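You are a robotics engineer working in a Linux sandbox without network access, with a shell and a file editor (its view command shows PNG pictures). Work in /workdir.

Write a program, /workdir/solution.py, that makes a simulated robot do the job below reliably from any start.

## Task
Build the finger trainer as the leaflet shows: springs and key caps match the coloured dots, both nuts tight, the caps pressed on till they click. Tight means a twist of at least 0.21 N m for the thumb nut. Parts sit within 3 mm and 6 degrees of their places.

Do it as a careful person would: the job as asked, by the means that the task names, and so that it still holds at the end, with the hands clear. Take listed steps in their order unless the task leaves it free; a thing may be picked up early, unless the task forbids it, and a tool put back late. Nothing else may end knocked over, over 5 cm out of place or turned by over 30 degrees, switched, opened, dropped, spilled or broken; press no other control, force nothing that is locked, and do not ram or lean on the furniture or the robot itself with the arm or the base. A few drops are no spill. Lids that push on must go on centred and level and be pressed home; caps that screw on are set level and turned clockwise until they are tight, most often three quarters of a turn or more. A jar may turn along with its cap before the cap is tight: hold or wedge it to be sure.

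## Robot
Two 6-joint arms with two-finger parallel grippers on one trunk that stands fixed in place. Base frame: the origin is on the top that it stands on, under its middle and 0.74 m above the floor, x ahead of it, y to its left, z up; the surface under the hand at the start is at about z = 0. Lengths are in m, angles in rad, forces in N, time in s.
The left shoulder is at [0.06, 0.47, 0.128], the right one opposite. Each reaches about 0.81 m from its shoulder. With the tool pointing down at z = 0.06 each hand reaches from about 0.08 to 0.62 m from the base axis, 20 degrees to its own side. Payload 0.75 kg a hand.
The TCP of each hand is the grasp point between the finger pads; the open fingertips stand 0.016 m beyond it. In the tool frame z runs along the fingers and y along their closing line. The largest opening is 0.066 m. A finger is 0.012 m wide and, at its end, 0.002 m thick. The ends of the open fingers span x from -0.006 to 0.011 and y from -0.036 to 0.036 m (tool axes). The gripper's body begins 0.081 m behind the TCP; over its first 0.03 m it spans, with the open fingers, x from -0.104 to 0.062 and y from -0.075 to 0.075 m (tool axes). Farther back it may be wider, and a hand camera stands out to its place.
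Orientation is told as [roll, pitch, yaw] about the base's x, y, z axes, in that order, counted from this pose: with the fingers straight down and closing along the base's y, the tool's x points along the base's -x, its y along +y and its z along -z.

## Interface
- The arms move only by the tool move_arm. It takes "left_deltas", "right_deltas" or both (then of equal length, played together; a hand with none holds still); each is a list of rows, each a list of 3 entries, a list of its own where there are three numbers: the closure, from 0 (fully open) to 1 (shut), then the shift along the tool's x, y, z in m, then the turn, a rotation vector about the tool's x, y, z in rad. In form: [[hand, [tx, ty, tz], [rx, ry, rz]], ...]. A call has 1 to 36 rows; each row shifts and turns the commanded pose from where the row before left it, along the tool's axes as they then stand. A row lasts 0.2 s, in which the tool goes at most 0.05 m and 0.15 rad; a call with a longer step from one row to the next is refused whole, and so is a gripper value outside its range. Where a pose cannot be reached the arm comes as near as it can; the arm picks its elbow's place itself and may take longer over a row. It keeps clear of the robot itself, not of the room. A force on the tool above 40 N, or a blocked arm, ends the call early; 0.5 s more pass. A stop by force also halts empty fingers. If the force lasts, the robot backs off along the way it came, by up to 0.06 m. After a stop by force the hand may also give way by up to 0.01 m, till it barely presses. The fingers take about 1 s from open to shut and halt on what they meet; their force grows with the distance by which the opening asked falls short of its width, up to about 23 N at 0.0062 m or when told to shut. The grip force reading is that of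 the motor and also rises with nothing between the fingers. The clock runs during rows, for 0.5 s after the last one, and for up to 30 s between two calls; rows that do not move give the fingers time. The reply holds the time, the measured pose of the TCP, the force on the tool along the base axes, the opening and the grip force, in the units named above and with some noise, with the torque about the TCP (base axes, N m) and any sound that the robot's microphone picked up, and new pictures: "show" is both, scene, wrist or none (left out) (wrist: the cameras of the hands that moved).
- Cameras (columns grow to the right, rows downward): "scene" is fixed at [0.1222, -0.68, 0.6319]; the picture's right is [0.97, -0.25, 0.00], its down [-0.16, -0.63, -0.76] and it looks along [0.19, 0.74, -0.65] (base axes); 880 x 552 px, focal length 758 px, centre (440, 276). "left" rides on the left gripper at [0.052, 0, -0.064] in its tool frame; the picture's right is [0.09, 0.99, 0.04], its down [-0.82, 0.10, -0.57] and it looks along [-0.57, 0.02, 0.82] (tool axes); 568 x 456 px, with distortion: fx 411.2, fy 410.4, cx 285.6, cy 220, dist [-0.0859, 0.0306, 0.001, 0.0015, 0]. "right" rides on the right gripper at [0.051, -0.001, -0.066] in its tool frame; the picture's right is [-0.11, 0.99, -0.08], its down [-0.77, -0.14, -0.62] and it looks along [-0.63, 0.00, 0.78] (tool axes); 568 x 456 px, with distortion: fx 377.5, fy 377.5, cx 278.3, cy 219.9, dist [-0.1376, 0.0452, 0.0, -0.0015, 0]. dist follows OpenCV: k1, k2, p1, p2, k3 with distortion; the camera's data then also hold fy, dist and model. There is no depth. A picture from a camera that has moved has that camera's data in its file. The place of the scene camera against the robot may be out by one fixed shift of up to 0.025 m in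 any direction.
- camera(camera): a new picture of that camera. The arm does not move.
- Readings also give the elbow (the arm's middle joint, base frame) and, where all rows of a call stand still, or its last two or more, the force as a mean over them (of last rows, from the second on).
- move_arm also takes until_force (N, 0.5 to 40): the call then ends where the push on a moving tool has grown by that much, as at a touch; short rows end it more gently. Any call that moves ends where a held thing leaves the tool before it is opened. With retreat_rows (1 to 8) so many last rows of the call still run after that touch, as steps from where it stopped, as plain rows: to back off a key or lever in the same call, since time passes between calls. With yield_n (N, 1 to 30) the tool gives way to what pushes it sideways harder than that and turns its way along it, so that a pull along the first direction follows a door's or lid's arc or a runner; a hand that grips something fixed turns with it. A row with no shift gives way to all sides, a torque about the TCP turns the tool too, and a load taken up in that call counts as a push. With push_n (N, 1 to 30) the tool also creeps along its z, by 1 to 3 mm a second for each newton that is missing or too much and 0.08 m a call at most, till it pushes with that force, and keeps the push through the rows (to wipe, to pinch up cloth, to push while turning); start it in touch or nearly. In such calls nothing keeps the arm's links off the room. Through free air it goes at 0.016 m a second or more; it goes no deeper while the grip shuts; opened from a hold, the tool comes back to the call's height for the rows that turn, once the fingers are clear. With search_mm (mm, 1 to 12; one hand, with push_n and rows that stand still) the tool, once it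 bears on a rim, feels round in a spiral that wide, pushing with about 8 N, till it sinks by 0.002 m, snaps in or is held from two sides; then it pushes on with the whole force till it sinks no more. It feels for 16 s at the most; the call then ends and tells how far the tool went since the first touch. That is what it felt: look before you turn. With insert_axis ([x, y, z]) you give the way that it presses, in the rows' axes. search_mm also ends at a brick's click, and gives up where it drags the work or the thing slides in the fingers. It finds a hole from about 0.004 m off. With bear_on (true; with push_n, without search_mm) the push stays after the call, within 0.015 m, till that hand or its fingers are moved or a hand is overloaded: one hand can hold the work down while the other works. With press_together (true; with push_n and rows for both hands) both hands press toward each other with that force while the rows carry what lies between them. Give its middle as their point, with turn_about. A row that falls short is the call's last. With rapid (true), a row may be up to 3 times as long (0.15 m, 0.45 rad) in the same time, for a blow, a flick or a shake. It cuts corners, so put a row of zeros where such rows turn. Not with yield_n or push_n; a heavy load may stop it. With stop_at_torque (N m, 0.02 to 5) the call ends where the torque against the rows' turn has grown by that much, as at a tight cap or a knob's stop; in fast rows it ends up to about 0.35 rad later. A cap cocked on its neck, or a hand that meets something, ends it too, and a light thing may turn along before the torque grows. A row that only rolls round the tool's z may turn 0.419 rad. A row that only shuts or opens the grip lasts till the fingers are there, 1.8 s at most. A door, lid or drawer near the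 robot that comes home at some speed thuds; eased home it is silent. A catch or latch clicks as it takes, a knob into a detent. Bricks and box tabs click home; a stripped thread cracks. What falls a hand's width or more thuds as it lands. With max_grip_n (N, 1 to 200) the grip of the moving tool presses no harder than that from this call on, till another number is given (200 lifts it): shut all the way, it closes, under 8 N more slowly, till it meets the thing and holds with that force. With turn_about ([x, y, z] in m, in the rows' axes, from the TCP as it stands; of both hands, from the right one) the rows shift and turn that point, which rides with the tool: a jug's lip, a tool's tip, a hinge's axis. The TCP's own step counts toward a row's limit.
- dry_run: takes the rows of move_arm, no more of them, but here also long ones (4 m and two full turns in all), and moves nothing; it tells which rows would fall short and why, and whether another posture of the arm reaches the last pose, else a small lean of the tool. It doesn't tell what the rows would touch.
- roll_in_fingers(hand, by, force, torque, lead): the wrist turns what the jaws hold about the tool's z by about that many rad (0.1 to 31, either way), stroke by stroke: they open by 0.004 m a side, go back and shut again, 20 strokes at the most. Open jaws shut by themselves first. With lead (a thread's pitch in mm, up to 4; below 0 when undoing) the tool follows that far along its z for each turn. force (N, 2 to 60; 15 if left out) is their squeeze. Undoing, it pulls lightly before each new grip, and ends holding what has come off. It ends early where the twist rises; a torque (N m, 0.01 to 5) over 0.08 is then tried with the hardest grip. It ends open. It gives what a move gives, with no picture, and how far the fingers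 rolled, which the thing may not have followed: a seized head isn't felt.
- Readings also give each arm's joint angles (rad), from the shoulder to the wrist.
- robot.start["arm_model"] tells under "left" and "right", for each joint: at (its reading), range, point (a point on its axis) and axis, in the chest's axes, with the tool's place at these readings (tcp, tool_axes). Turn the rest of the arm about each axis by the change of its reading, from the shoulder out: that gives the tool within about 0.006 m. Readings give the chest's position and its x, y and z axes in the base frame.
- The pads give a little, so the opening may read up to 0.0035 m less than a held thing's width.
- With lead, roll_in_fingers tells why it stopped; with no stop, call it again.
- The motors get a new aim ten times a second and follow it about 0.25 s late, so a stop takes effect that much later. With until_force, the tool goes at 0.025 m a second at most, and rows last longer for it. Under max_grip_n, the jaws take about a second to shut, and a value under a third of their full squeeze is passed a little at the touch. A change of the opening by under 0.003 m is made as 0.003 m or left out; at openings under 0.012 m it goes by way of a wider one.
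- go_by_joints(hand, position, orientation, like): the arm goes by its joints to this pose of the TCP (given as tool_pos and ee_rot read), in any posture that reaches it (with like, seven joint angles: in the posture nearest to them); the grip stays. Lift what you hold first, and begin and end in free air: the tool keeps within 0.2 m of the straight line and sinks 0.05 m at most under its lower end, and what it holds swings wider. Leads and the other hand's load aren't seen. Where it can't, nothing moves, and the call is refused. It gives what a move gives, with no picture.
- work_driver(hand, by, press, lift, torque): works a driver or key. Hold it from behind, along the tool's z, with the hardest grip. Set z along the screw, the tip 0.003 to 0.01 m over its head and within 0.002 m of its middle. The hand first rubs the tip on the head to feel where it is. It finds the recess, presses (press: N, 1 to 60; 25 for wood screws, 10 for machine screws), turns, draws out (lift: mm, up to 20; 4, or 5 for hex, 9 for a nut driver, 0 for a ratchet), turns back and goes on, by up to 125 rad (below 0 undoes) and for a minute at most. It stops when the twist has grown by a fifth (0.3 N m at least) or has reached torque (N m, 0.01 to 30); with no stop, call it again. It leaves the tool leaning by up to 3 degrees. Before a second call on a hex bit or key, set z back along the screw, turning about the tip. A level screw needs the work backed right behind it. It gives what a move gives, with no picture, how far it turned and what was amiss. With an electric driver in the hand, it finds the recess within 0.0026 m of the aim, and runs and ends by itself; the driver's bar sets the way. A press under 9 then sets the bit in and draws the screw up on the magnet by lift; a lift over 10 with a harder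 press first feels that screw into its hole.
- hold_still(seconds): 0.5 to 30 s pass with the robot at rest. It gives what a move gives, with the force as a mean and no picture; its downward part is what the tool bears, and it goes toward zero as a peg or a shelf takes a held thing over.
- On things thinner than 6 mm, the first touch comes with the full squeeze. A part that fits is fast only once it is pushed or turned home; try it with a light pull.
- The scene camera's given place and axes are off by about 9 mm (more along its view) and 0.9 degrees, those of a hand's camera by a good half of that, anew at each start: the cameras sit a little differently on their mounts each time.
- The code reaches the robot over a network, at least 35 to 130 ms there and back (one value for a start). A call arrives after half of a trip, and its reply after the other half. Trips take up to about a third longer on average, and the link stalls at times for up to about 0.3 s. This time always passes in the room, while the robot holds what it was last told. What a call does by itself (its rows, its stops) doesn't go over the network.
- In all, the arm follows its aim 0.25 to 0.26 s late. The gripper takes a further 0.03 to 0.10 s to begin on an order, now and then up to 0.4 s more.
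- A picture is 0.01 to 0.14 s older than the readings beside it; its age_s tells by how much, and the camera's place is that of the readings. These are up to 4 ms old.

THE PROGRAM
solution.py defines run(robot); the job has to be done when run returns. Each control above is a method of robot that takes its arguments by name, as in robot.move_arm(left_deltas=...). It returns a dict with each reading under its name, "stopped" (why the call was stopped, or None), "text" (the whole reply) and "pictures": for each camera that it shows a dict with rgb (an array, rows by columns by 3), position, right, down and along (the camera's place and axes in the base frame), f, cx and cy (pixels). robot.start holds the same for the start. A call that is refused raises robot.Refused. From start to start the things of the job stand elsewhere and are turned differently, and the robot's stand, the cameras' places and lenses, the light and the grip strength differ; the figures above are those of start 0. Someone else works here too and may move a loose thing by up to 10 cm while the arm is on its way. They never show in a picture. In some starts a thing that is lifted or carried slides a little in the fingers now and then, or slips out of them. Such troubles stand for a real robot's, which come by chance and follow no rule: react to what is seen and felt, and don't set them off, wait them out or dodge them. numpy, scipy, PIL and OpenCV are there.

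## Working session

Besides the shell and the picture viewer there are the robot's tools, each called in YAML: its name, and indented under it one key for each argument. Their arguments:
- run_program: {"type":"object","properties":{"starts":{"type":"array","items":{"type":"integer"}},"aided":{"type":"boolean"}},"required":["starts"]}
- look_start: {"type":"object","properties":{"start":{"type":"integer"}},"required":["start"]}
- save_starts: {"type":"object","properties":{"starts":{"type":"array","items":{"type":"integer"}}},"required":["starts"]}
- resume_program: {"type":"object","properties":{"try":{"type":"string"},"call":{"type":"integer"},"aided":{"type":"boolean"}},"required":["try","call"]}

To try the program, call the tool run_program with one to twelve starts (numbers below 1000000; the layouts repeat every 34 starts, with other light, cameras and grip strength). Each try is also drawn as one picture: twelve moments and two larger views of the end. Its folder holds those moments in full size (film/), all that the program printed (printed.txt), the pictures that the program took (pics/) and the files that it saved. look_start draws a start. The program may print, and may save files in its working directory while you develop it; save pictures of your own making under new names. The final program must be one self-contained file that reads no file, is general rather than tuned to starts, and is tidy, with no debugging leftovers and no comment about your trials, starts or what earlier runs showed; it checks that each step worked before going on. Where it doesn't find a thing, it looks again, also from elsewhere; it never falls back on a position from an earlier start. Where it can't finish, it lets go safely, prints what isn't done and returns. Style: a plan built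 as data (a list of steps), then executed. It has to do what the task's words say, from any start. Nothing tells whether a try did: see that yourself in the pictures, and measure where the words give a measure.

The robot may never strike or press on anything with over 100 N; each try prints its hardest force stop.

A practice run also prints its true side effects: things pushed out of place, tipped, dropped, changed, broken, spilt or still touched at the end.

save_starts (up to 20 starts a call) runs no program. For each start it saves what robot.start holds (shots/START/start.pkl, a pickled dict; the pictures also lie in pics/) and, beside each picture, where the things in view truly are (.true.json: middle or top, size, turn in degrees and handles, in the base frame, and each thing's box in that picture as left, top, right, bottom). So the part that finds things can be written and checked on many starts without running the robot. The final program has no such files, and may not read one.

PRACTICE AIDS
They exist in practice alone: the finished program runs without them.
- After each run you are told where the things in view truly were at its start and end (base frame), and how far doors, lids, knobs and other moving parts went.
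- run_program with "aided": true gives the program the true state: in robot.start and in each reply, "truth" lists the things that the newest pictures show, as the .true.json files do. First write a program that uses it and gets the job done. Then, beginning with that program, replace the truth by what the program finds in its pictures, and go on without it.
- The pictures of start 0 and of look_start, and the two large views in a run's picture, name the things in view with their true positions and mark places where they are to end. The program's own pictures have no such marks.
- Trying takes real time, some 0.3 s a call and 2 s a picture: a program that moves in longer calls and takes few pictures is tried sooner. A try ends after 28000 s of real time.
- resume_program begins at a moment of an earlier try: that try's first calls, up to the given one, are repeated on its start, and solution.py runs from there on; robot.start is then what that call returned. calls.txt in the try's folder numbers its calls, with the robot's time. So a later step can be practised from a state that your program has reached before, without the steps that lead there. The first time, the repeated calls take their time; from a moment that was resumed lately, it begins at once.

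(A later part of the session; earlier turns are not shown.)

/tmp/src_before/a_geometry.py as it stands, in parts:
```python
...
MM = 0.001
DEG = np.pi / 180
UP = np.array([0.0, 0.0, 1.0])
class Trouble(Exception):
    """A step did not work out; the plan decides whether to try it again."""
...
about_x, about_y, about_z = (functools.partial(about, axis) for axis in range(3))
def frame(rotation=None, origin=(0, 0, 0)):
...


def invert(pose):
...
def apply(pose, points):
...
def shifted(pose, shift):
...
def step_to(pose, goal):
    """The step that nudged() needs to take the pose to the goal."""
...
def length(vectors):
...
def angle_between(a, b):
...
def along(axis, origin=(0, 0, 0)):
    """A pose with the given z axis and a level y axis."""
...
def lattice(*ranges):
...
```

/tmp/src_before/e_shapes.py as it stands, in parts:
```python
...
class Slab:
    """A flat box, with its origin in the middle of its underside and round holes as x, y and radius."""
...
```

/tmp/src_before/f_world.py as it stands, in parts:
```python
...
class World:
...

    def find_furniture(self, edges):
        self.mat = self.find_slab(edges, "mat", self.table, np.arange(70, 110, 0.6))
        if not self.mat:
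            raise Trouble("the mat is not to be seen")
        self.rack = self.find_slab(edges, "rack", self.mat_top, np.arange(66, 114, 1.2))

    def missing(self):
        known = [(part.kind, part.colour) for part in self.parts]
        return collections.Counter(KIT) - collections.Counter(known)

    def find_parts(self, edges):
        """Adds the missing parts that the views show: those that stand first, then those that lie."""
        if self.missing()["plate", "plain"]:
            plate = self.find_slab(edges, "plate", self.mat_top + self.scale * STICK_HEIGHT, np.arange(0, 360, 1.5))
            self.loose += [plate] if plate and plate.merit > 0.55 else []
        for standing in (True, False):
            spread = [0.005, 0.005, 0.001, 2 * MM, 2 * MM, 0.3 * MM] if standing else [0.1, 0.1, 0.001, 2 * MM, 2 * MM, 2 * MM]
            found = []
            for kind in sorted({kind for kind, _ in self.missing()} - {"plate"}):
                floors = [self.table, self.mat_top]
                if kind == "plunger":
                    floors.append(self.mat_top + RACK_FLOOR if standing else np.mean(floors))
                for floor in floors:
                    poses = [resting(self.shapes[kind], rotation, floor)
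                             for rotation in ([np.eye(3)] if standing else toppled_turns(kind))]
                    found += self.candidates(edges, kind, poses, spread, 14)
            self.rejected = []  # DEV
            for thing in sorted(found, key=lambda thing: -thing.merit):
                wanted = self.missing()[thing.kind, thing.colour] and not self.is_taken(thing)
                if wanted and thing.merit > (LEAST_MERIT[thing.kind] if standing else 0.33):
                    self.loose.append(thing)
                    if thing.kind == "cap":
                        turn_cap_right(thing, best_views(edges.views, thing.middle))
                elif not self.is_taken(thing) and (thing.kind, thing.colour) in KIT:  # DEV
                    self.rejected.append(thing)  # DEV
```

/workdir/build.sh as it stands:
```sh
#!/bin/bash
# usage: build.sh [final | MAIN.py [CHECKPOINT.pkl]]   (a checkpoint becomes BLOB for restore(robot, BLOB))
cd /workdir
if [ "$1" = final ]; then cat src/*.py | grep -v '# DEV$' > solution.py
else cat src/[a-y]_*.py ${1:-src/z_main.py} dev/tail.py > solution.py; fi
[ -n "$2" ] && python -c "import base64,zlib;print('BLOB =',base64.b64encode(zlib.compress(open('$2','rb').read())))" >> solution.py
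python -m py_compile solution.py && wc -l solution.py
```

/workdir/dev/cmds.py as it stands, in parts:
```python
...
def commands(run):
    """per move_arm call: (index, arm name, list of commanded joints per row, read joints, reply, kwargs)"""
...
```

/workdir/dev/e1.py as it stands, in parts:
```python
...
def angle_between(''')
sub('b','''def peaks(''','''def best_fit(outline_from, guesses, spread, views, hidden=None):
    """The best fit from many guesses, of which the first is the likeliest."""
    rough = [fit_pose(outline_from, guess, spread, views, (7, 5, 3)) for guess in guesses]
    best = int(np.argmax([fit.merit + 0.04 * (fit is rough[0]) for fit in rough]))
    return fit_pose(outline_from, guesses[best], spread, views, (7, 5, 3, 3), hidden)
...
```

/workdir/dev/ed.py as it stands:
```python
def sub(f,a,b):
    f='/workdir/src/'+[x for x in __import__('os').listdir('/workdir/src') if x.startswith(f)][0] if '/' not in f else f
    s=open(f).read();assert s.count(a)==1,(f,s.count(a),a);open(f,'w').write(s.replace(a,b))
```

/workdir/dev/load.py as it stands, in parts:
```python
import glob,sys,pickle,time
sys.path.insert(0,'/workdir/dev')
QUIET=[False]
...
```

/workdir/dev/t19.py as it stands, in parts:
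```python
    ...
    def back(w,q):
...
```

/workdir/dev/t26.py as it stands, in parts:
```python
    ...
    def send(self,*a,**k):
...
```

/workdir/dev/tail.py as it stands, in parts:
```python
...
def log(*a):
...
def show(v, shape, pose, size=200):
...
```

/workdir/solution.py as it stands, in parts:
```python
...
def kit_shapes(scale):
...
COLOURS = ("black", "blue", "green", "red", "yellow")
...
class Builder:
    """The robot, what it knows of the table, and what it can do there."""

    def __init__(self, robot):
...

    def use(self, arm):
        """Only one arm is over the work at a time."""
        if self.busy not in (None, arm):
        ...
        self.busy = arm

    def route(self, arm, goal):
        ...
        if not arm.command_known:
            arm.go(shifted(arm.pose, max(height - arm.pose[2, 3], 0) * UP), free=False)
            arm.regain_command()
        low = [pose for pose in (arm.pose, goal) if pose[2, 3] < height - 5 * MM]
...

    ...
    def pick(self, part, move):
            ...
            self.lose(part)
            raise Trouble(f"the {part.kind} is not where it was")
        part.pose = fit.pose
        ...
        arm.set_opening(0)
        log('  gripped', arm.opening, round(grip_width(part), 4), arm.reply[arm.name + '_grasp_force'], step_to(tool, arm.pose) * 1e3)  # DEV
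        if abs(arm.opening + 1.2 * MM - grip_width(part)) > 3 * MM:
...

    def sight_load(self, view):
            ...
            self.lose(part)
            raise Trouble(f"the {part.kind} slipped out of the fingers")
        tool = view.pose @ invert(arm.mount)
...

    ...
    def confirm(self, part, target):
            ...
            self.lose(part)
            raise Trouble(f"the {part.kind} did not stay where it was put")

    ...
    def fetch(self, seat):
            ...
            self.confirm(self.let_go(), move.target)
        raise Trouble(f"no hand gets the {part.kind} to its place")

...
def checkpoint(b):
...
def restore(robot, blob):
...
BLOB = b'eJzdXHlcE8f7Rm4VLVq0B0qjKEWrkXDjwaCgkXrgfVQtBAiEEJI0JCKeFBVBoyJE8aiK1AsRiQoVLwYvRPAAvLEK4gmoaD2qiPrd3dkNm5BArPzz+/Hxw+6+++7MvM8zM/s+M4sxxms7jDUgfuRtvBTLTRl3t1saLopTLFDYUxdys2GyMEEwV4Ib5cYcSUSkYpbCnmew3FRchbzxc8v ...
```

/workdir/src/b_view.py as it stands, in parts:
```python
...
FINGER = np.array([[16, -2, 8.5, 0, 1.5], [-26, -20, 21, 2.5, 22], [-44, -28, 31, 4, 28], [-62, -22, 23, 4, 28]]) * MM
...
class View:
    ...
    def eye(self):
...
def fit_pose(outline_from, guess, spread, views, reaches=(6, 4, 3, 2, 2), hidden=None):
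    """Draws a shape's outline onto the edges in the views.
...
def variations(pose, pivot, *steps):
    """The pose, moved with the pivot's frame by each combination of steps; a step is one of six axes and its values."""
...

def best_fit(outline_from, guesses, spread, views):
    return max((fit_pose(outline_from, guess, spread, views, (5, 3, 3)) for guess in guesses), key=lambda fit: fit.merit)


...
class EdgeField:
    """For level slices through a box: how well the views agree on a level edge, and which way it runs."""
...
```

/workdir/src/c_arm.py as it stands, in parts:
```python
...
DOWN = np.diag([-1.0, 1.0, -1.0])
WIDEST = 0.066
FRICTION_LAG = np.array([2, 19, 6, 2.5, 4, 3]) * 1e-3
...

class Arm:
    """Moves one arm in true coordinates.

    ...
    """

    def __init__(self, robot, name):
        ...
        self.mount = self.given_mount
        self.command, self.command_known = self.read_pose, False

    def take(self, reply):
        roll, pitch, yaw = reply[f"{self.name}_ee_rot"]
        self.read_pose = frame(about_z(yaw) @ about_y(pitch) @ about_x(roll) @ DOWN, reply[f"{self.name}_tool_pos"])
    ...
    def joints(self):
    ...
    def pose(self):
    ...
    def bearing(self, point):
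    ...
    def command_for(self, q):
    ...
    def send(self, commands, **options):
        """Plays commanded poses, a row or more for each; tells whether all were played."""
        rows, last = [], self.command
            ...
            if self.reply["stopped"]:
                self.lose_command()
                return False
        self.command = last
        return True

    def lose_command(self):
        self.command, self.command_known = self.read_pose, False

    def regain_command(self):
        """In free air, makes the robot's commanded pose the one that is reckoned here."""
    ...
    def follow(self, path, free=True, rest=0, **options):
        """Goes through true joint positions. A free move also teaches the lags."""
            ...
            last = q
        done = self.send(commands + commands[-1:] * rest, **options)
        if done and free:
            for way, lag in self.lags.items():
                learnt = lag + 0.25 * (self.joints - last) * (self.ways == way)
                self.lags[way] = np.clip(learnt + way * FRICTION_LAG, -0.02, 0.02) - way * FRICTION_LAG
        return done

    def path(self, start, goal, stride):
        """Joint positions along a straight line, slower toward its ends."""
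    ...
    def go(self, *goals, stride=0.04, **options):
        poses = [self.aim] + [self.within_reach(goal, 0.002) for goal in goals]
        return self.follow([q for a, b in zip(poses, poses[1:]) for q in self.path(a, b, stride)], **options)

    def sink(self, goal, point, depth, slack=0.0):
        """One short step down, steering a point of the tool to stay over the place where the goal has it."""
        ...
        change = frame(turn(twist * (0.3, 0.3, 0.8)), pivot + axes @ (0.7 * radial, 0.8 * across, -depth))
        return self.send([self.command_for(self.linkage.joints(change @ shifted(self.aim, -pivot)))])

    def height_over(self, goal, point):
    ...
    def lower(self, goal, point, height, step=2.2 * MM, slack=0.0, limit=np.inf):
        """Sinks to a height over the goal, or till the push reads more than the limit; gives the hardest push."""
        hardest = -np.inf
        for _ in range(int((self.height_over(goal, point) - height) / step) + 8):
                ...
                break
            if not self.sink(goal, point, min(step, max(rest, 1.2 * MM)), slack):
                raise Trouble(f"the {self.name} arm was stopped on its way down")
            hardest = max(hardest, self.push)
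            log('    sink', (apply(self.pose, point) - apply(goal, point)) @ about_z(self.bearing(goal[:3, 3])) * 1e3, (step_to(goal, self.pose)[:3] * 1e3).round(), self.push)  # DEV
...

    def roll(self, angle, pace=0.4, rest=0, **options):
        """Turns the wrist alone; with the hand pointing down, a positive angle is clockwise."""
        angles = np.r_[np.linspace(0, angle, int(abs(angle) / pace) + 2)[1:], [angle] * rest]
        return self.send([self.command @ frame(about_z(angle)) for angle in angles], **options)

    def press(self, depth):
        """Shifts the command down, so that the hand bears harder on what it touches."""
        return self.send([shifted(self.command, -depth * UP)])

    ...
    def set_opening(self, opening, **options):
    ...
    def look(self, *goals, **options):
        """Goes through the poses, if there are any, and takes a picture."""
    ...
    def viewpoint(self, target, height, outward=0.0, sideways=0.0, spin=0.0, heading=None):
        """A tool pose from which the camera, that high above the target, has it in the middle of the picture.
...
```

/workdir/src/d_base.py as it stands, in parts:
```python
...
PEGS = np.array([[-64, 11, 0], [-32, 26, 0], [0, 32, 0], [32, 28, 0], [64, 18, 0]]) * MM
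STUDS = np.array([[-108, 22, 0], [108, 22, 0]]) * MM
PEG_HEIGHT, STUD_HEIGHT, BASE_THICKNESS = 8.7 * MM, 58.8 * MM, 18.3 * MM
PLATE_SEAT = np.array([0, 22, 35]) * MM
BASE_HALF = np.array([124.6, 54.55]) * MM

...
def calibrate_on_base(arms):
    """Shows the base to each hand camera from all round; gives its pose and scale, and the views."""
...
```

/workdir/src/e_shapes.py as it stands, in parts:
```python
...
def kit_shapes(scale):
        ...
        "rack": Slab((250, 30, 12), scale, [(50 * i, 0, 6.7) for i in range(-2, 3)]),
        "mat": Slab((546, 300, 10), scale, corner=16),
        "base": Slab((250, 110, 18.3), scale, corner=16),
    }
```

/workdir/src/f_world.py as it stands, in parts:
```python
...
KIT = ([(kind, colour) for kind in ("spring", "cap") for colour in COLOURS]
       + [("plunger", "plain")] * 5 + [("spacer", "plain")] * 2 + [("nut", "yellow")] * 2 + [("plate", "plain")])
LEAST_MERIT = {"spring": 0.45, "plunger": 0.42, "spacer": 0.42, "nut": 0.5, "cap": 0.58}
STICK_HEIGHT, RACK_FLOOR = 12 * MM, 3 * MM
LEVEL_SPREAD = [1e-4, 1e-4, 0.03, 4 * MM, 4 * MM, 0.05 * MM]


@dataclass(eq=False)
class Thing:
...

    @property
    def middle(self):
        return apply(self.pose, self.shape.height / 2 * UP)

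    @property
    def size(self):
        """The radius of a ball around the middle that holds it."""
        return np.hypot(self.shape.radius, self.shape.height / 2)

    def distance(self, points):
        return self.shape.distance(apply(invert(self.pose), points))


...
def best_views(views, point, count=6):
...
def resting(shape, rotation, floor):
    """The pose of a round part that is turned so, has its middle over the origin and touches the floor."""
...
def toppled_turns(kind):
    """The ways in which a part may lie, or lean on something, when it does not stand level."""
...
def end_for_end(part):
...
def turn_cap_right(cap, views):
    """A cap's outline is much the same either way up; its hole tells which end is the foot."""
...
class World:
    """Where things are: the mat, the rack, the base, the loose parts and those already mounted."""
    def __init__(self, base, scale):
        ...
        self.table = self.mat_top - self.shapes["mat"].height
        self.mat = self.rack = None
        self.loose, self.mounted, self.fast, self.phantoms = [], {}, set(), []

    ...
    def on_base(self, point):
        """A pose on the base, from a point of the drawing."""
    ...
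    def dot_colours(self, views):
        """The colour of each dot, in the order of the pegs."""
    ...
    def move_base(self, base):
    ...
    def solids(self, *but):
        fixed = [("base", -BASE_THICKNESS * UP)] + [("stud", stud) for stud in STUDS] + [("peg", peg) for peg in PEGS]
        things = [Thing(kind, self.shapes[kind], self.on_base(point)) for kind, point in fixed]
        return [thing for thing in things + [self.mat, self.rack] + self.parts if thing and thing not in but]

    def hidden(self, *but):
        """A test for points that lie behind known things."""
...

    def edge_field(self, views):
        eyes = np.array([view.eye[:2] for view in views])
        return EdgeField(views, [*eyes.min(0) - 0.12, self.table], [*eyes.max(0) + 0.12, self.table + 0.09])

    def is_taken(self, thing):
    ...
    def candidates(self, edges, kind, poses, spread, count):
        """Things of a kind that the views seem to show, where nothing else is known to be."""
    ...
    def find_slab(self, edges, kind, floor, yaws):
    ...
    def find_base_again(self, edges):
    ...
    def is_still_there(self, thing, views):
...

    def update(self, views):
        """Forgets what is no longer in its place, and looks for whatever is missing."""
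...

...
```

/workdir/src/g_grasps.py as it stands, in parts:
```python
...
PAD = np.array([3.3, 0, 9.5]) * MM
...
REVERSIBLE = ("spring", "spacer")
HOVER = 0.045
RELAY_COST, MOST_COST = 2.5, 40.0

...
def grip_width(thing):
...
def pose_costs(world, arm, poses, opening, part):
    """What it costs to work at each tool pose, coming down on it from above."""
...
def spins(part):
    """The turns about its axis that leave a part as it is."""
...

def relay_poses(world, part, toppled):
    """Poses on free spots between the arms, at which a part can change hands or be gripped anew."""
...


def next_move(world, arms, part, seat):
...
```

```bash
cd /workdir && python - <<'E'
import sys; sys.path.insert(0,'dev')
from ed import sub
# ---- shapes
sub('e','''        "mat": Slab((546, 300, 10), scale, corner=16),
''','''        "stick": Slab((8, 64, 12), scale),
        "mat": Slab((540, 300, 10), scale, corner=16),
        "rest": Slab((150, 25, 8), scale),
''')
sub('d','''PLATE_SEAT = np.array([0, 22, 35]) * MM
''','''PLATE_SEAT, PALM_REST = np.array([[0, 22, 35], [0, -37.5, 0]]) * MM
''')
# ---- world
sub('f','''STICK_HEIGHT, RACK_FLOOR = 12 * MM, 3 * MM
''','''RACK_FLOOR = 3 * MM
STICKS = np.array([[-85, 70, 0], [85, 70, 0]]) * MM  # they carry the plate; in the rack's frame
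''')
sub('f','''        self.mat = self.rack = None
        self.loose,''','''        self.mat, self.holders = None, []
        self.loose,''')
sub('f','''        fixed = [("base", -BASE_THICKNESS * UP)] + [("stud", stud) for stud in STUDS] + [("peg", peg) for peg in PEGS]
        things = [Thing(kind, self.shapes[kind], self.on_base(point)) for kind, point in fixed]
        return [thing for thing in things + [self.mat, self.rack] + self.parts if thing and thing not in but]
''','''        fixed = {"base": [-BASE_THICKNESS * UP], "rest": [PALM_REST], "stud": STUDS, "peg": PEGS}
        things = [Thing(kind, self.shapes[kind], self.on_base(point)) for kind in fixed for point in fixed[kind]]
        return [thing for thing in [self.mat] + things + self.holders + self.parts if thing and thing not in but]
''')
sub('f','''    def edge_field(self, views):
        eyes = np.array([view.eye[:2] for view in views])
        return EdgeField(views, [*eyes.min(0) - 0.12, self.table], [*eyes.max(0) + 0.12, self.table + 0.09])
''','''    def edge_field(self, views):
        return EdgeField(views, (0.06, -0.43, self.table), (0.62, 0.43, self.table + 0.09))
''')
s=open('src/f_world.py').read()
a=s.index('    def update(self, views):')
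s=s[:a]+'''    def find_furniture(self, edges):
        self.mat = self.find_slab(edges, "mat", self.table, np.arange(70, 110, 0.6))
        rack = self.find_slab(edges, "rack", self.mat_top, np.arange(70, 110, 1.2))
        if not (self.mat and rack):
            raise Trouble("the mat and its rack are not to be seen")
        self.holders = [rack] + [Thing("stick", self.shapes["stick"], rack.pose @ frame(None, self.scale * stick))
                                 for stick in STICKS]

    def update(self, views):
        """Forgets what is no longer in its place, and looks for whatever is missing, the likelier ways first."""
        edges = self.edge_field(views)
        self.find_base_again(edges)
        if not self.holders:
            self.find_furniture(edges)
        self.loose = [part for part in self.loose if self.is_still_there(part, views)]
        for floor in (self.holders[-1].top, self.mat_top, self.table):
            if self.missing()["plate", "plain"]:
                plate = self.find_slab(edges, "plate", floor, np.arange(0, 360, 1.5))
                self.loose += [plate] if plate and plate.merit > 0.55 else []
        tops = [thing.top for thing in self.solids() if thing.kind in ("base", "plate", "rack")]
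        for floors, standing in itertools.product(([self.table, self.mat_top], tops), (True, False)):
            self.find_round_parts(edges, floors, standing)

    def missing(self):
        known = [(part.kind, part.colour) for part in self.parts]
        return collections.Counter(KIT) - collections.Counter(known)

    def find_round_parts(self, edges, floors, standing):
        spread = [0.005, 0.005, 0.001, 2 * MM, 2 * MM, 0.3 * MM] if standing else TOPPLED_SPREAD
        found = []
        for kind in sorted({kind for kind, _ in self.missing()} - {"plate"}):
            turns = [np.eye(3)] + [about_y(np.pi)] * (kind == "nut") if standing else toppled_turns(kind)
            between = [self.mat_top + RACK_FLOOR if standing else np.mean(floors)] * (kind == "plunger")
            for floor in floors + between:
                poses = [resting(self.shapes[kind], rotation, floor) for rotation in turns]
                found += self.candidates(edges, kind, poses, spread, 14)
        for thing in sorted(found, key=lambda thing: -thing.merit):
            wanted = self.missing()[thing.kind, thing.colour] and not self.is_taken(thing)
            if wanted and thing.merit > (LEAST_MERIT[thing.kind] if standing else 0.33):
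                self.loose.append(thing)
                if thing.kind == "cap":
                    turn_cap_right(thing, best_views(edges.views, thing.middle))
                log('found', thing.kind, thing.colour, thing.middle * 1e3, round(np.degrees(angle_between(thing.pose[:3, 2], UP))), round(thing.merit, 2))  # DEV
'''
open('src/f_world.py','w').write(s)
sub('f','''LEVEL_SPREAD = [1e-4, 1e-4, 0.03, 4 * MM, 4 * MM, 0.05 * MM]
''','''LEVEL_SPREAD = [1e-4, 1e-4, 0.03, 4 * MM, 4 * MM, 0.05 * MM]
TOPPLED_SPREAD = [0.1, 0.1, 0.001, 2 * MM, 2 * MM, 2 * MM]
''')
sub('f','''    @property
    def size(self):''','''    @property
    def top(self):
        return apply(self.pose, self.shape.height * UP)[2]

    @property
    def toppled(self):
        return self.pose[2, 2] < 0.99

    @property
    def size(self):''')
# ---- arm: a stop is trouble
sub('c','''        """Plays commanded poses, a row or more for each; tells whether all were played."""''','''        """Plays commanded poses, a row or more for each."""''')
sub('c','''                self.lose_command()
                return False
        self.command = last
        return True

    def lose_command(self):
        self.command, self.command_known = self.read_pose, False
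''','''                self.command, self.command_known = self.read_pose, False
                raise Stopped(self.reply["stopped"])
        self.command = last
''')
sub('c','''        done = self.send(commands + commands[-1:] * rest, **options)
        if done and free:''','''        self.send(commands + commands[-1:] * rest, **options)
        if free:''')
sub('c','''- way * FRICTION_LAG
        return done
''','''- way * FRICTION_LAG
''')
sub('c','        return self.follow([q for','        self.follow([q for')
sub('c','        return self.send([self.command_for(self.linkage','        self.send([self.command_for(self.linkage')
sub('c','''            if not self.sink(goal, point, min(step, max(rest, 1.2 * MM)), slack):
                raise Trouble(f"the {self.name} arm was stopped on its way down")
''','''            self.sink(goal, point, min(step, max(rest, 1.2 * MM)), slack)
''')
sub('c','hardest = -np.inf','hardest = 0.0')
sub('c','        return self.send([self.command @ frame','        self.send([self.command @ frame')
sub('c','        return self.send([shifted(self.command','        self.send([shifted(self.command')
sub('c','''class Arm:
''','''class Stopped(Trouble):
    """The robot ended a move early."""


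class Arm:
''')
E
cat > src/h_skills.py <<'E'
# ------------------------------------------------------------------ skills

SURVEY = np.array([(x, y * side) for side in (-1, 1) for row, y in enumerate((0.31, 0.18, 0.05))
                   for x in (0.24, 0.33, 0.42, 0.50)[::(-1) ** row]])
SURVEY_SHIFTS = [(0, 0), (-0.035, 0.04), (-0.08, -0.04), (-0.01, -0.06), (-0.06, 0.06)]
SURVEY_HEIGHT, TRAVEL_HEIGHT = 0.26, 0.165

# Heights over a part's seat (mm): where it meets what it slips onto, and below which it is past the last ledge.
WAY_IN = {"spring": (8.7, 6.5), "plunger": (9.2, 6.5), "spacer": (58.8, 35), "plate": (23.8, 4),
          "nut": (9.5, 5.5), "cap": (8, 4.5)}
THREAD_LENGTH, THREAD_PITCH = 8.3 * MM, 1.25 * MM
SWEEP = 2.85
TOUCH, HOLD_DOWN, HARDEST_PRESS = 3.0, 9.0, 31.0
SNUG_TWIST, TIGHT_TWIST, FULL_TWIST = 0.15, 0.30, 0.37


@dataclass(eq=False)
class Seat:
    """Where a part belongs in the drawing."""
    kind: str
    colour: str
    point: np.ndarray


@dataclass
class Load:
    """A part in a hand: where it came from, and its pose in the tool's frame as gripped and as last seen."""
    arm: Arm
    part: Thing
    origin: np.ndarray
    gripped: np.ndarray
    held: np.ndarray

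    @property
    def foot(self):
        return self.held[:3, 3]

    @property
    def is_gone(self):
        return self.arm.opening < min(grip_width(self.part) - 7 * MM, 10 * MM)


class Builder:
    """The robot, what it knows of the table, and what it can do there."""

    def __init__(self, robot):
        self.arms = [Arm(robot, name) for name in ("left", "right")]
        self.world = self.colours = self.busy = self.load = None
        self.surveys = 0

    # Getting about

    def nearest_arm(self, point):
        return self.arms[int(point[1] < 0)]

    def use(self, arm):
        """Only one arm is over the work at a time."""
        if self.busy not in (None, arm):
            self.busy.go(*self.route(self.busy, self.busy.home))
        self.busy = arm

    def route(self, arm, goal):
        height = (self.world.table if self.world else 0) + TRAVEL_HEIGHT
        if not arm.command_known:
            arm.send([shifted(arm.command, max(height - arm.pose[2, 3], 0) * UP)])
            arm.regain_command()
        low = [pose for pose in (arm.pose, goal) if pose[2, 3] < height - 5 * MM]
        return [shifted(pose, (height - pose[2, 3]) * UP) for pose in low] + [goal]

    def look_from(self, arm, pose):
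        self.use(arm)
        return arm.look(*self.route(arm, pose))

    def look_at(self, arm, point, heading=None, lean=35 * DEG, height=0.16):
        arm.closure = 0
        height = max(height, self.world.table + 0.205 - point[2])
        return self.look_from(arm, arm.viewpoint(point, height, lean, heading=heading))

    def look_down(self, spot):
        arm = self.nearest_arm(spot)
        camera = frame(about_z(0.1 * arm.side - np.pi / 2) @ about_x(np.pi), (*spot, self.world.table + SURVEY_HEIGHT))
        arm.closure = 0
        return self.look_from(arm, camera @ invert(arm.mount))

    # Taking stock

    def calibrate(self):
        for arm in self.arms[::-1]:
            arm.go(*self.route(arm, arm.home))
        base, scale, views = calibrate_on_base(self.arms)
        self.world = World(base, scale)
        self.colours = self.world.dot_colours(views)

    def survey(self):
        """Looks the whole table over, each time from other places."""
        spots = SURVEY + SURVEY_SHIFTS[self.surveys % len(SURVEY_SHIFTS)]
        self.surveys += 1
        self.world.update([self.look_down(spot) for spot in sorted(spots, key=lambda spot: spot[1] >= 0)])
        log('SURVEY', self.surveys, 'missing', dict(self.world.missing()))  # DEV

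    def audit(self, seats):
        """Looks at the base from three sides, and notes which of the seats in view hold their parts."""
        world = self.world
        arm = next(arm for arm in [self.busy] + self.arms if arm and not (self.load and self.load.arm is arm))
        views = [self.look_at(arm, world.on_base(PLATE_SEAT)[:3, 3], -arm.side * heading * DEG, lean * DEG, 0.19)
                 for heading, lean in ((45, 35), (90, 12), (135, 35))]
        world.find_base_again(world.edge_field(views))
        for seat in seats:
            if (seat.kind in ("nut", "cap")) == world.plate_is_on:
                world.check_seat(seat, views)

    def inspect(self, part):
        """Looks at a toppled part from three sides, to learn just how it lies."""
        x, y, _ = part.middle - self.world.mat.middle
        arm = self.nearest_arm(part.middle)
        views = [self.look_at(arm, part.middle, np.arctan2(0.3 * y, x) + swing * DEG) for swing in (-60, 0, 60)]
        guesses = [guess for pose in (part.pose, end_for_end(part))
                   for guess in variations(pose, along(pose[:3, 2], part.middle), (0, [-0.3, 0, 0.3]), (1, [-0.3, 0, 0.3]))]
        fit = best_fit(part.shape.outline, guesses, TOPPLED_SPREAD, views, self.world.hidden(part))
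        log('  inspected', step_to(part.pose, fit.pose) * 1e3, round(np.degrees(angle_between(fit.pose[:3, 2], UP))), round(fit.support, 2), round(fit.weakest, 2), fit.points)  # DEV
        for view in views: show(view, part.shape, fit.pose)  # DEV
        if fit.merit < 0.3:
            self.lose(part, "is not where it seemed to lie")
        part.pose = fit.pose
        if part.kind == "cap":
            turn_cap_right(part, views)

    def lose(self, part, why):
        self.world.loose.remove(part)
        self.world.phantoms.append(part)
        self.load = None
        raise Trouble(f"the {part.kind} {why}")

    def sight_base(self, view):
        """Takes the base's place from the view, if that shows enough of it."""
        world = self.world
        spread = [0.002, 0.002, 0.01, 1.5 * MM, 1.5 * MM, 0.5 * MM]
        fit = fit_pose(world.outline, world.base, spread, [view], (8, 6, 4, 3, 2), world.hidden())
        log('  base', step_to(world.base, fit.pose) * 1e3, round(fit.support, 2), fit.points)  # DEV
        if fit.points > 40 and fit.support < 0.35:
            raise Trouble("the base is not where it was")
        if fit.points > 40 and fit.support > 0.55:
            world.move_base(fit.pose)

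    def sight_load(self, view):
        """Sees how the part sits between the fingers; tells whether it has slid."""
        load, outline = self.load, self.load.part.shape.outline
        if load.is_gone:
            self.lose(load.part, "slipped out of the fingers")
        tool = view.pose @ invert(load.arm.mount)
        spread = [0.01, 0.02, 0.01, 0.5 * MM, 0.5 * MM, 0.7 * MM]
        fit = slid = best_fit(outline, [tool @ load.gripped], spread, [view])
        if fit.merit < 0.6:
            slides = variations(tool @ load.gripped, tool @ frame(None, PAD), (1, np.arange(-3, 4) * 0.12),
                                (3, np.arange(-3, 4) * 1.7 * MM), (5, np.arange(-1, 5) * 2.2 * MM))
            slid = best_fit(outline, slides, spread, [view])
            log('  slid?', step_to(tool @ load.gripped, slid.pose) * 1e3, round(fit.merit, 2), round(slid.merit, 2))  # DEV
        if has_slid := slid.merit > fit.merit + 0.17:
            fit, load.gripped = slid, invert(tool) @ slid.pose
        log('  in hand', step_to(tool @ load.gripped, fit.pose) * 1e3, round(fit.support, 2), round(fit.weakest, 2), fit.points, load.arm.opening, 'SLID' * int(has_slid))  # DEV
        show(view, load.part.shape, fit.pose)  # DEV
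        load.part.pose, load.held = fit.pose, invert(tool) @ fit.pose
        return has_slid

    # Handling

    def pick(self, part, move):
        arm, world = move.arm, self.world
        arm.closure = 1 - move.opening / WIDEST
        view = self.look_from(arm, shifted(move.start @ move.grasp, 0.02 * UP) @ frame(None, -0.03 * UP))
        spread = [0.02] * 3 + [1 * MM] * 3 if part.toppled else [0.002] * 3 + [1.5 * MM, 1.5 * MM, 0.1 * MM]
        fit = fit_pose(part.shape.outline, move.start, spread, [view], (8, 6, 4, 3, 3), world.hidden(part))
        log('  hover', step_to(move.start, fit.pose) * 1e3, round(fit.support, 2), round(fit.weakest, 2), fit.points)  # DEV
        show(view, part.shape, fit.pose)  # DEV
        if fit.support < 0.4:
            self.lose(part, "is not where it was")
        part.pose = fit.pose
        tool = part.pose @ move.grasp
        arm.go(shifted(tool, 0.025 * UP), shifted(tool, 0.014 * UP), stride=0.015)
        arm.lower(tool, PAD, 0, 2.6 * MM, limit=HOLD_DOWN)
        arm.set_opening(0)
        log('  gripped', arm.opening, round(grip_width(part), 4), arm.reply[arm.name + '_grasp_force'], step_to(tool, arm.pose) * 1e3)  # DEV
        if abs(arm.opening + 1.2 * MM - grip_width(part)) > 3 * MM:
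            arm.set_opening(move.opening)
            self.lose(part, "did not come between the fingers")
        held = invert(move.grasp)
        held[[0, 2], 3] = (invert(arm.pose) @ part.pose)[[0, 2], 3]
        self.load = Load(arm, part, part.pose, held, held)
        arm.go(shifted(arm.pose, 0.02 * UP), stride=0.01)

    def hover(self, target_now, height, on_base):
        """Brings the load over its target and looks; gives the tool's pose that puts it there."""
        load, arm, turns = self.load, self.load.arm, spins(self.load.part)
        for _ in range(3):
            tools = target_now() @ turns @ invert(load.gripped)
            costs = pose_costs(self.world, arm, tools, grip_width(load.part) + 7 * MM, load.part)
            if on_base and costs.min() > MOST_COST:
                raise Trouble(f"the {load.part.kind} cannot get to its place as it is held")
            view = self.look_from(arm, shifted(tools[costs.argmin()], height * UP))
            if not self.sight_load(view):
                break
        if on_base:
            self.sight_base(view)
        return target_now() @ turns[costs.argmin()] @ invert(load.held)

    def land(self, goal, entry, safe):
        """Lowers the load till it touches something: carefully from the entry till it is safe, then faster."""
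        arm, foot = self.load.arm, self.load.foot
        arm.go(shifted(goal, (entry + 0.016) * UP), stride=0.012)
        touch = arm.lower(goal, foot, entry + 3 * MM, limit=HOLD_DOWN) + TOUCH
        for height, step, slack, limit in [(safe - 2 * MM, 1.8 * MM, 0, touch), (4 * MM, 4 * MM, 0.8 * MM, touch + 3),
                                           (-4 * MM, 1.8 * MM, 0.8 * MM, touch)]:
            if arm.lower(goal, foot, height, step, slack, limit) > limit:
                break

    def insert(self, seat):
        """Sets the load into its seat. Where it lands on a rim, it is lifted and aimed a little aside."""
        world, load, arm = self.world, self.load, self.load.arm
        entry, safe = np.array(WAY_IN[seat.kind]) * world.scale * MM
        offsets = lattice(np.arange(-14, 15), np.arange(-14, 15), [0])[:, :, 0] * 0.25 * MM
        odds = (1 + (length(offsets) / MM) ** 2) ** -2
        for _ in range(8):
            tool = self.hover(lambda: world.on_base(seat.point), entry + 0.035, on_base=True)
            self.land(shifted(tool, offsets.reshape(-1, 3)[ndimage.gaussian_filter(odds, 2).argmax()]), entry, safe)
            miss = apply(arm.pose, load.foot) - apply(tool, load.foot)
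            log('  landed', miss * 1e3, arm.push)  # DEV
            if miss[2] < safe:
                return
            odds *= 1 - 0.8 * np.exp(-(length(offsets[..., :2] - miss[:2]) / (0.8 * MM)) ** 4)
        raise Trouble(f"the {seat.kind} does not go into its place")

    def release(self, arm, opening):
        arm.press(-0.3 * MM * max(arm.push, 0))
        arm.set_opening(opening)
        arm.go(shifted(arm.pose, 0.03 * UP), stride=0.012, free=False)

    def let_go(self, target):
        """Leaves the load, and makes sure that it stays at its target."""
        arm, part, self.load = self.load.arm, self.load.part, None
        part.pose = target
        self.release(arm, grip_width(part) + 7 * MM)
        view = self.look_at(arm, part.middle)
        fit = fit_pose(part.shape.outline, target, [0.02] * 3 + [1 * MM] * 3, [view], (6, 4, 3, 2), self.world.hidden(part))
        log('  placed', step_to(target, fit.pose) * 1e3, round(fit.support, 2), round(fit.weakest, 2), fit.points)  # DEV
        show(view, part.shape, fit.pose)  # DEV
        if fit.support < 0.35:
            self.lose(part, "did not stay where it was put")

    def set_down(self, target):
        self.land(self.hover(lambda: target, 0.04, on_base=False), 3 * MM, 3 * MM)
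        self.let_go(target)

    def choose(self, seat):
        """The nearest part for a seat that is easy to get, or else the easiest."""
        world, target = self.world, self.world.on_base(seat.point)
        parts = [part for part in world.loose if (part.kind, part.colour) == (seat.kind, seat.colour)]
        if not parts:
            raise Trouble(f"the {seat.kind} is not to be seen")
        costs = {}
        for part in sorted(parts, key=lambda part: length(part.middle - target[:3, 3])):
            costs[part] = next_move(world, self.arms, part, target).cost if len(parts) > 1 else 0
            if costs[part] < 2 * RELAY_COST:
                break
        return min(costs, key=costs.get)

    def fetch(self, seat):
        """Gets a part for the seat into a hand that can put it there, if need be by way of other places."""
        part, target = self.choose(seat), self.world.on_base(seat.point)
        for _ in range(4):
            if part.toppled:
                self.inspect(part)
            move = next_move(self.world, self.arms, part, target)
            log('MOVE', seat.kind, seat.colour, move.arm.name, part.middle * 1e3, 'tilt', round(np.degrees(angle_between(part.pose[:3, 2], UP))), 'pitch', round(np.degrees(np.arctan2(-move.grasp[0, 2], -move.grasp[2, 2]))), 'cost', round(move.cost, 1), '' if move.target is target else ('RELAY', move.target[:3, 3], round(move.target[2, 2], 2)))  # DEV
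            if move.cost > MOST_COST:
                self.lose(part, "lies where no hand gets at it")
            self.pick(part, move)
            if move.target is target:
                return part
            self.set_down(move.target)
        raise Trouble(f"no hand gets the {part.kind} to its place")

    def bear_down(self, arm, clicks):
        """Presses ever harder on what is under the hand, till there have been more clicks than given."""
        start = arm.pose
        for _ in range(20):
            if arm.clicks > clicks or arm.push > HARDEST_PRESS or arm.height_over(start, PAD) < -12 * MM:
                break
            arm.sink(start, PAD, 1.5 * MM, 1 * MM)
            log('    bear', step_to(start, arm.pose) * 1e3, arm.push)  # DEV
        return arm.clicks > clicks

    def sight_nut(self, nut, view):
        spread = [0.002] * 3 + [1.5 * MM, 1.5 * MM, 0.5 * MM]
        fit = fit_pose(nut.shape.outline, nut.pose, spread, [view], (12, 8, 6, 4, 3, 3))
        log('  nut', (fit.pose - nut.pose)[:3, 3] * 1e3, 'rise', round((fit.pose - self.world.base)[2, 3] * 1e3 - 41 * self.world.scale, 2), 'hand', (view.arm.pose - fit.pose)[:3, 3] * 1e3, round(fit.support, 2))  # DEV
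        show(view, nut.shape, fit.pose)  # DEV
        if fit.support < 0.35:
            raise Trouble("the nut is not where it was")
        nut.pose = frame(None, fit.pose[:3, 3])

    def straddle(self, arm, nut):
        """Brings the open fingers down around a nut, and takes the weight of the descent off the arm."""
        self.sight_nut(nut, self.look_from(arm, shifted(stroke_start(arm, nut), 0.035 * UP)))
        arm.go(shifted(stroke_start(arm, nut), 0.02 * UP), stride=0.012)
        arm.lower(stroke_start(arm, nut), PAD * UP, 0, 2.6 * MM, limit=HOLD_DOWN)
        arm.press(-4 * MM)

    def wrench(self, arm):
        """Turns a snug nut on in small steps, bearing down so that the base stays; gives the twist that it took."""
        for _ in range(6):
            if arm.push < HOLD_DOWN:
                arm.press(1.5 * MM)
        twists = [0, 0, 0]
        while np.mean(twists[-3:]) < FULL_TWIST and len(twists) < 60:
            arm.roll(0.03 if twists[-1] > 0.1 else 0.06)
            twists.append(arm.twist)
            log('    wrench', round(arm.read_joints[5], 3), round(step_to(arm.read_pose, arm.command)[2], 3), arm.twist, arm.push, (arm.pose[:3, 3] * 1e3).round(1), arm.opening)  # DEV
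        return np.mean(twists[-3:])

    # The steps of the plan

    def mount(self, seat):
        world = self.world
        part = self.fetch(seat)
        arm, clicks = self.load.arm, self.load.arm.clicks
        self.insert(seat)
        if seat.kind == "cap" and self.bear_down(arm, clicks):
            world.fast.add(seat)
        self.let_go(world.on_base(seat.point))
        world.loose.remove(part)
        world.mounted[seat] = part

    def click(self, seat):
        """Presses a cap home with the shut fingertips."""
        cap = self.world.mounted[seat]
        arm = self.nearest_arm(cap.middle)
        tips = np.array([PAD[0], 0, FINGER[0, 0]])
        tool = frame(about_z(arm.bearing(cap.middle)) @ DOWN, (*cap.middle[:2], cap.top)) @ frame(None, -tips)
        arm.closure, clicks = 1, arm.clicks
        self.sight_base(self.look_from(arm, shifted(tool, 0.02 * UP)))
        arm.lower(tool, tips, -3 * MM, limit=HOLD_DOWN)
        clicked = self.bear_down(arm, clicks)
        self.release(arm, 0)
        if not clicked:
            raise Trouble("the cap did not click")
        self.world.fast.add(seat)

    def tighten(self, seat):
        """Runs a nut down with strokes of the wrist, watching it sink, and then pulls it tight."""
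        nut = self.world.mounted[seat]
        arm, opening = self.nearest_arm(nut.middle), grip_width(nut) + 12 * MM
        bottom = self.world.on_base(seat.point - THREAD_LENGTH * UP)[2, 3]
        arm.closure, snug = 1 - opening / WIDEST, False
        for _ in range(14):
            if snug or length((arm.pose - stroke_start(arm, nut))[:3, 3]) > 3.2 * MM:
                self.straddle(arm, nut)
            rise = nut.pose[2, 3] - bottom
            arm.set_opening(0)
            if snug and rise < 1.5 * MM:
                break
            arm.press(THREAD_PITCH + arm.height_over(stroke_start(arm, nut), PAD) / 2)
            try:
                arm.roll(SWEEP - arm.read_joints[5], 0.4 if rise > 2.6 * MM else 0.1, stop_at_torque=SNUG_TWIST)
                snug = False
            except Stopped:
                arm.press(-5 * MM)
                snug = True
            log('  stroke', round(arm.read_joints[5], 2), arm.twist, arm.push)  # DEV
            nut.pose = shifted(nut.pose, -THREAD_PITCH * (arm.read_joints[5] + SWEEP) / (2 * np.pi) * UP)
            arm.set_opening(opening)
            if not snug:
                arm.roll(-SWEEP - arm.read_joints[5], rest=1, show="wrist")
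                self.sight_nut(nut, arm.look())
        else:
            raise Trouble("the nut does not run down")
        twist = self.wrench(arm)
        clear_of_plate = arm.pose[2, 3] - FINGER[0, 0] > bottom + 1 * MM
        log('  WRENCHED', round(twist, 2), 'tips', round((arm.pose[2, 3] - FINGER[0, 0] - bottom) * 1e3, 1))  # DEV
        self.release(arm, opening)
        self.sight_base(self.look_at(arm, self.world.base[:3, 3], lean=15 * DEG, height=0.22))
        if twist < TIGHT_TWIST or not clear_of_plate:
            raise Trouble("the nut did not take the full twist")
        self.world.fast.add(seat)

    # After trouble

    def free_hand(self):
        """Sets down what a hand still holds: the plate where it came from, another part on a free spot."""
        load = self.load
        load.arm.set_opening(0)
        if load.is_gone:
            self.lose(load.part, "slipped out of the fingers")
        targets = [load.origin] if load.part.kind == "plate" else relay_poses(self.world, load.part, True)
        tools = np.array(targets)[:, None] @ spins(load.part) @ invert(load.gripped)
        costs = pose_costs(self.world, load.arm, tools, grip_width(load.part) + 7 * MM, load.part).min(1)
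        self.set_down(targets[np.argmin(costs + RELAY_COST * (np.array(targets)[:, 2, 2] < 0.9))])


E
python - <<'E'
import sys; sys.path.insert(0,'/workdir/dev')
from ed import sub
sub('b','''def best_fit(outline_from, guesses, spread, views):
    return max((fit_pose(outline_from, guess, spread, views, (5, 3, 3)) for guess in guesses), key=lambda fit: fit.merit)
''','''def best_fit(outline_from, guesses, spread, views, hidden=None):
    fits = (fit_pose(outline_from, guess, spread, views, (5, 3, 3), hidden) for guess in guesses)
    return max(fits, key=lambda fit: fit.merit)
''')
sub('g','''def relay_poses(''','''def stroke_start(arm, nut):
    """The tool's pose for turning a nut: upright around it, with the wrist wound back."""
    q = arm.linkage.joints(frame(DOWN, nut.pose[:3, 3] + (FINGER[0, 0] + 5 * MM) * UP))
    return arm.linkage.pose(np.r_[q[:5], arm.offsets[5] - SWEEP])


def relay_poses(''')
sub('g','''HOVER = 0.045
''','''HOVER, SWEEP = 0.045, 2.85
''')
sub('h','SWEEP = 2.85\n','')
sub('f','''    def find_furniture(self''','''    def check_seat(self, seat, views):
        """Notes whether a seat holds its part, where the views leave no doubt."""
        part = self.mounted.get(seat) or Thing(seat.kind, self.shapes[seat.kind], self.on_base(seat.point), seat.colour)
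        fit = fit_pose(part.shape.outline, part.pose, [0.02] * 3 + [1 * MM] * 3, views, (4, 3, 2, 2), self.hidden(part))
        log('  seat', seat.kind, seat.colour, seat in self.mounted, step_to(part.pose, fit.pose) * 1e3, round(fit.support, 2), round(fit.weakest, 2), fit.points)  # DEV
        if seat in self.mounted and fit.points > 40 and fit.support < 0.25:
            del self.mounted[seat]
            self.fast.discard(seat)
        elif self.missing()[seat.kind, seat.colour] and fit.support > 0.45:
            self.mounted[seat] = part

    def find_furniture(self''')
E
```

```text
(no output)
```

```bash
cd /workdir && python - <<'E'
import sys; sys.path.insert(0,'dev')
from ed import sub
sub('h','''            arm.send([shifted(arm.command, max(height - arm.pose[2, 3], 0) * UP)])
''','''            arm.go(shifted(arm.pose, max(height - arm.pose[2, 3], 0) * UP), free=False)
''')
s=open('src/h_skills.py').read()
a=s.index('    # After trouble')
s=s[:a]+'''    # After trouble, and at the end

    def check_hand(self):
        """Makes sure that a hand either holds its load or grips nothing."""
        if self.load:
            self.load.arm.set_opening(0)
            if self.load.is_gone:
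                self.lose(self.load.part, "slipped out of the fingers")
        elif self.busy:
            self.busy.set_opening(self.busy.opening + 6 * MM)

    def free_hand(self):
        """Sets down what a hand still holds: the plate where it came from, another part on a free spot."""
        if load := self.load:
            targets = np.array([load.origin] if load.part.kind == "plate" else relay_poses(self.world, load.part, True))
            tools = targets[:, None] @ spins(load.part) @ invert(load.gripped)
            costs = pose_costs(self.world, load.arm, tools, grip_width(load.part) + 7 * MM, load.part).min(1)
            self.set_down(targets[np.argmin(costs + RELAY_COST * (targets[:, 2, 2] < 0.9))])

    def withdraw(self):
        if self.load:
            self.release(self.load.arm, grip_width(self.load.part) + 7 * MM)
        self.use(None)


'''
open('src/h_skills.py','w').write(s)
E
cat > src/y_plan.py <<'E'
# ---------------------------------------------------------------- the plan

MOST_TRIES = 6


@dataclass(eq=False)
class Step:
    """One of the builder's actions, with the seats that it concerns."""
    action: str
    seats: tuple = ()
    tries: int = 0
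    worked: bool = False

    def __str__(self):
        if len(self.seats) != 1:
            return self.action
        return f"{self.action} {self.seats[0].colour} {self.seats[0].kind}".replace("plain ", "")

    def is_done(self, world):
        """A part's step counts only while the part is believed to be in its seat."""
        if len(self.seats) != 1:
            return self.worked
        return self.seats[0] in (world.mounted if self.action == "mount" else world.fast)

    def attempt(self, builder):
        self.tries += 1
        log('STEP', self)  # DEV
        try:
            getattr(builder, self.action)(*self.seats)
            self.worked = True
        except Trouble as trouble:
            print(f"{self}: {trouble}")
            log('TROUBLE', self, trouble)  # DEV
            self.worked = False
        checkpoint(builder)  # DEV
        return self.worked


def seats_for(colours):
    """All seats in the leaflet's order, given the colours of the dots."""
    return ([Seat("spring", colour, peg) for colour, peg in zip(colours, PEGS)]
            + [Seat("plunger", "plain", peg + 20.8 * MM * UP) for peg in PEGS]
            + [Seat("spacer", "plain", stud) for stud in STUDS]
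            + [Seat("plate", "plain", PLATE_SEAT)]
            + [Seat("nut", "yellow", stud + (41 * MM + THREAD_LENGTH) * UP) for stud in STUDS]
            + [Seat("cap", colour, peg + 55.8 * MM * UP) for colour, peg in zip(colours, PEGS)])


def plan_for(seats):
    fastenings = {"nut": ["tighten"], "cap": ["click"]}
    plan = []
    for seat in seats:
        plan += [Step("audit", seats)] * (seat.kind == "plate")
        plan += [Step(action, (seat,)) for action in ["mount"] + fastenings.get(seat.kind, [])]
    return plan + [Step("audit", seats)]


def insist(builder, steps):
    """Takes the steps in turn, each up to three times; tells whether all worked."""
    return all(any(step.attempt(builder) for _ in range(3)) for step in steps)


def execute(builder, plan, recovery):
    """Always takes the first step that is not done, and recovers where it fails; gives the steps left undone."""
    while undone := [step for step in plan if not step.is_done(builder.world)]:
        if undone[0].tries == MOST_TRIES or not (undone[0].attempt(builder) or insist(builder, recovery)):
            break
    return undone


E
cat > src/z_main.py <<'E'
def run(robot):
    builder, undone = Builder(robot), ["the whole job"]
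    if insist(builder, [Step("calibrate"), Step("survey")]):
        seats = seats_for(builder.colours)
        recovery = [Step("check_hand"), Step("audit", seats), Step("free_hand"), Step("survey")]
        undone = execute(builder, plan_for(seats), recovery)
    for action in ("check_hand", "free_hand", "withdraw"):
        insist(builder, [Step(action)])
    print("Not done: " + ", ".join(map(str, undone)) if undone else "The finger trainer is built.")
E
python - <<'E'
import sys; sys.path.insert(0,'/workdir/dev')
from ed import sub
sub('h','def audit(self, seats):','def audit(self, *seats):')
E
cat > dev/m3.py <<'E'
def run(robot):
    b = restore(robot, BLOB); w = b.world; w.shapes = kit_shapes(w.scale)
    if not hasattr(w, 'holders'):
        w.fast, w.phantoms, b.surveys, b.colours = set(), [], 1, COLOURS
        w.holders = [w.rack] + [Thing("stick", w.shapes["stick"], w.rack.pose @ frame(None, w.scale * stick)) for stick in STICKS]
        for a in b.arms: a.clicks = 0
    for p in w.parts + [w.mat] + w.holders: p.shape = w.shapes[p.kind]
    seats = [next((o for o in w.mounted if o.kind == s.kind and length((o.point - s.point)[:2]) < 1e-3), s) for s in seats_for(b.colours)]
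    recovery = [Step("check_hand"), Step("audit", seats), Step("free_hand"), Step("survey")]
    plan = plan_for(seats)
    for step in plan[:-1]: step.worked = w.plate_is_on
    if b.load or w.missing(): insist(b, recovery)
    todo = [s for s in plan if not s.is_done(w)]
    undone = execute(b, plan[:plan.index(todo[:NSTEPS][-1]) + 1], recovery)
    for action in ("check_hand", "free_hand", "withdraw"): insist(b, [Step(action)])
    print('undone', *undone)
NSTEPS = 4
E
./build.sh dev/m3.py runs/014_start15/ck478.pkl && python -m pyflakes solution.py 2>&1 | head
```

```text
1806 solution.py
python3.13: No module named pyflakes
```

resume_program:
  try: "014_start15"
  call: 478
  aided: true

```text
start 15: the program ran to its end; ended at 1058 s after 250 calls; force stops 0; side effects: none; picture: runs/020_start15/film.png
truly, at the start (base frame, m): trainer base middle [0.242, -0.034, 0.043], turned -87.0 degrees; black spring middle [0.323, 0.167, 0.018], turned 147.0 degrees; plunger middle [0.436, 0.084, 0.028], turned 171.0 degrees; blue spring middle [0.243, 0.229, 0.018], turned -46.0 degrees; plunger middle [0.439, 0.03, 0.028], turned -55.0 degrees; green spring middle [0.292, 0.222, 0.018], turned -87.0 degrees; plunger middle [0.442, -0.023, 0.028], turned -104.0 degrees; red spring middle [0.307, 0.09, 0.018], turned -115.0 degrees; plunger middle [0.445, -0.077, 0.028], turned 37.0 degrees; yellow spring middle [0.198, 0.204, 0.018], turned 22.0 degrees; plunger middle [0.48, -0.122, 0.025], turned -109.0 degrees; guide plate middle [0.365, -0.03, 0.018], turned 94.0 degrees; spacer middle [0.341, 0.238, 0.021], turned -151.0 degrees; spacer middle [0.327, -0.274, 0.021], turned 156.0 degrees; black key cap middle [0.225, -0.311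, 0.01], turned 138.0 degrees; blue key cap middle [0.343, -0.211, 0.01], turned 50.0 degrees
truly, at the end (base frame, m): trainer base middle [0.24, -0.035, 0.043], turned -87.0 degrees; black spring middle [0.249, 0.034, 0.038], turned 99.0 degrees; plunger middle [0.263, -0.104, 0.067], turned 115.0 degrees; plunger middle [0.249, 0.033, 0.067], turned -83.0 degrees; plunger middle [0.267, 0.001, 0.067], turned -41.0 degrees; plunger middle [0.274, -0.033, 0.067], turned 119.0 degrees; plunger middle [0.272, -0.068, 0.067], turned -47.0 degrees; guide plate middle [0.264, -0.034, 0.062], turned -87.0 degrees; spacer middle [0.27, -0.15, 0.04], turned 115.0 degrees; black key cap middle [0.225, -0.311, 0.01], turned 138.0 degrees; blue key cap middle [0.342, -0.211, 0.01], turned 50.0 degrees; green key cap middle [0.305, -0.215, 0.01], turned 132.0 degrees; red key cap middle [0.421, -0.2, 0.01], turned -30.0 degrees; yellow key cap middle [0.289, -0.266, 0.01], turned 116.0 degrees; thumb nut middle [0.259, 0.082, 0.074], turned -165.0 degrees; thumb nut middle [0.269, -0.15, 0.074], turned -62.0 degrees
undone
```

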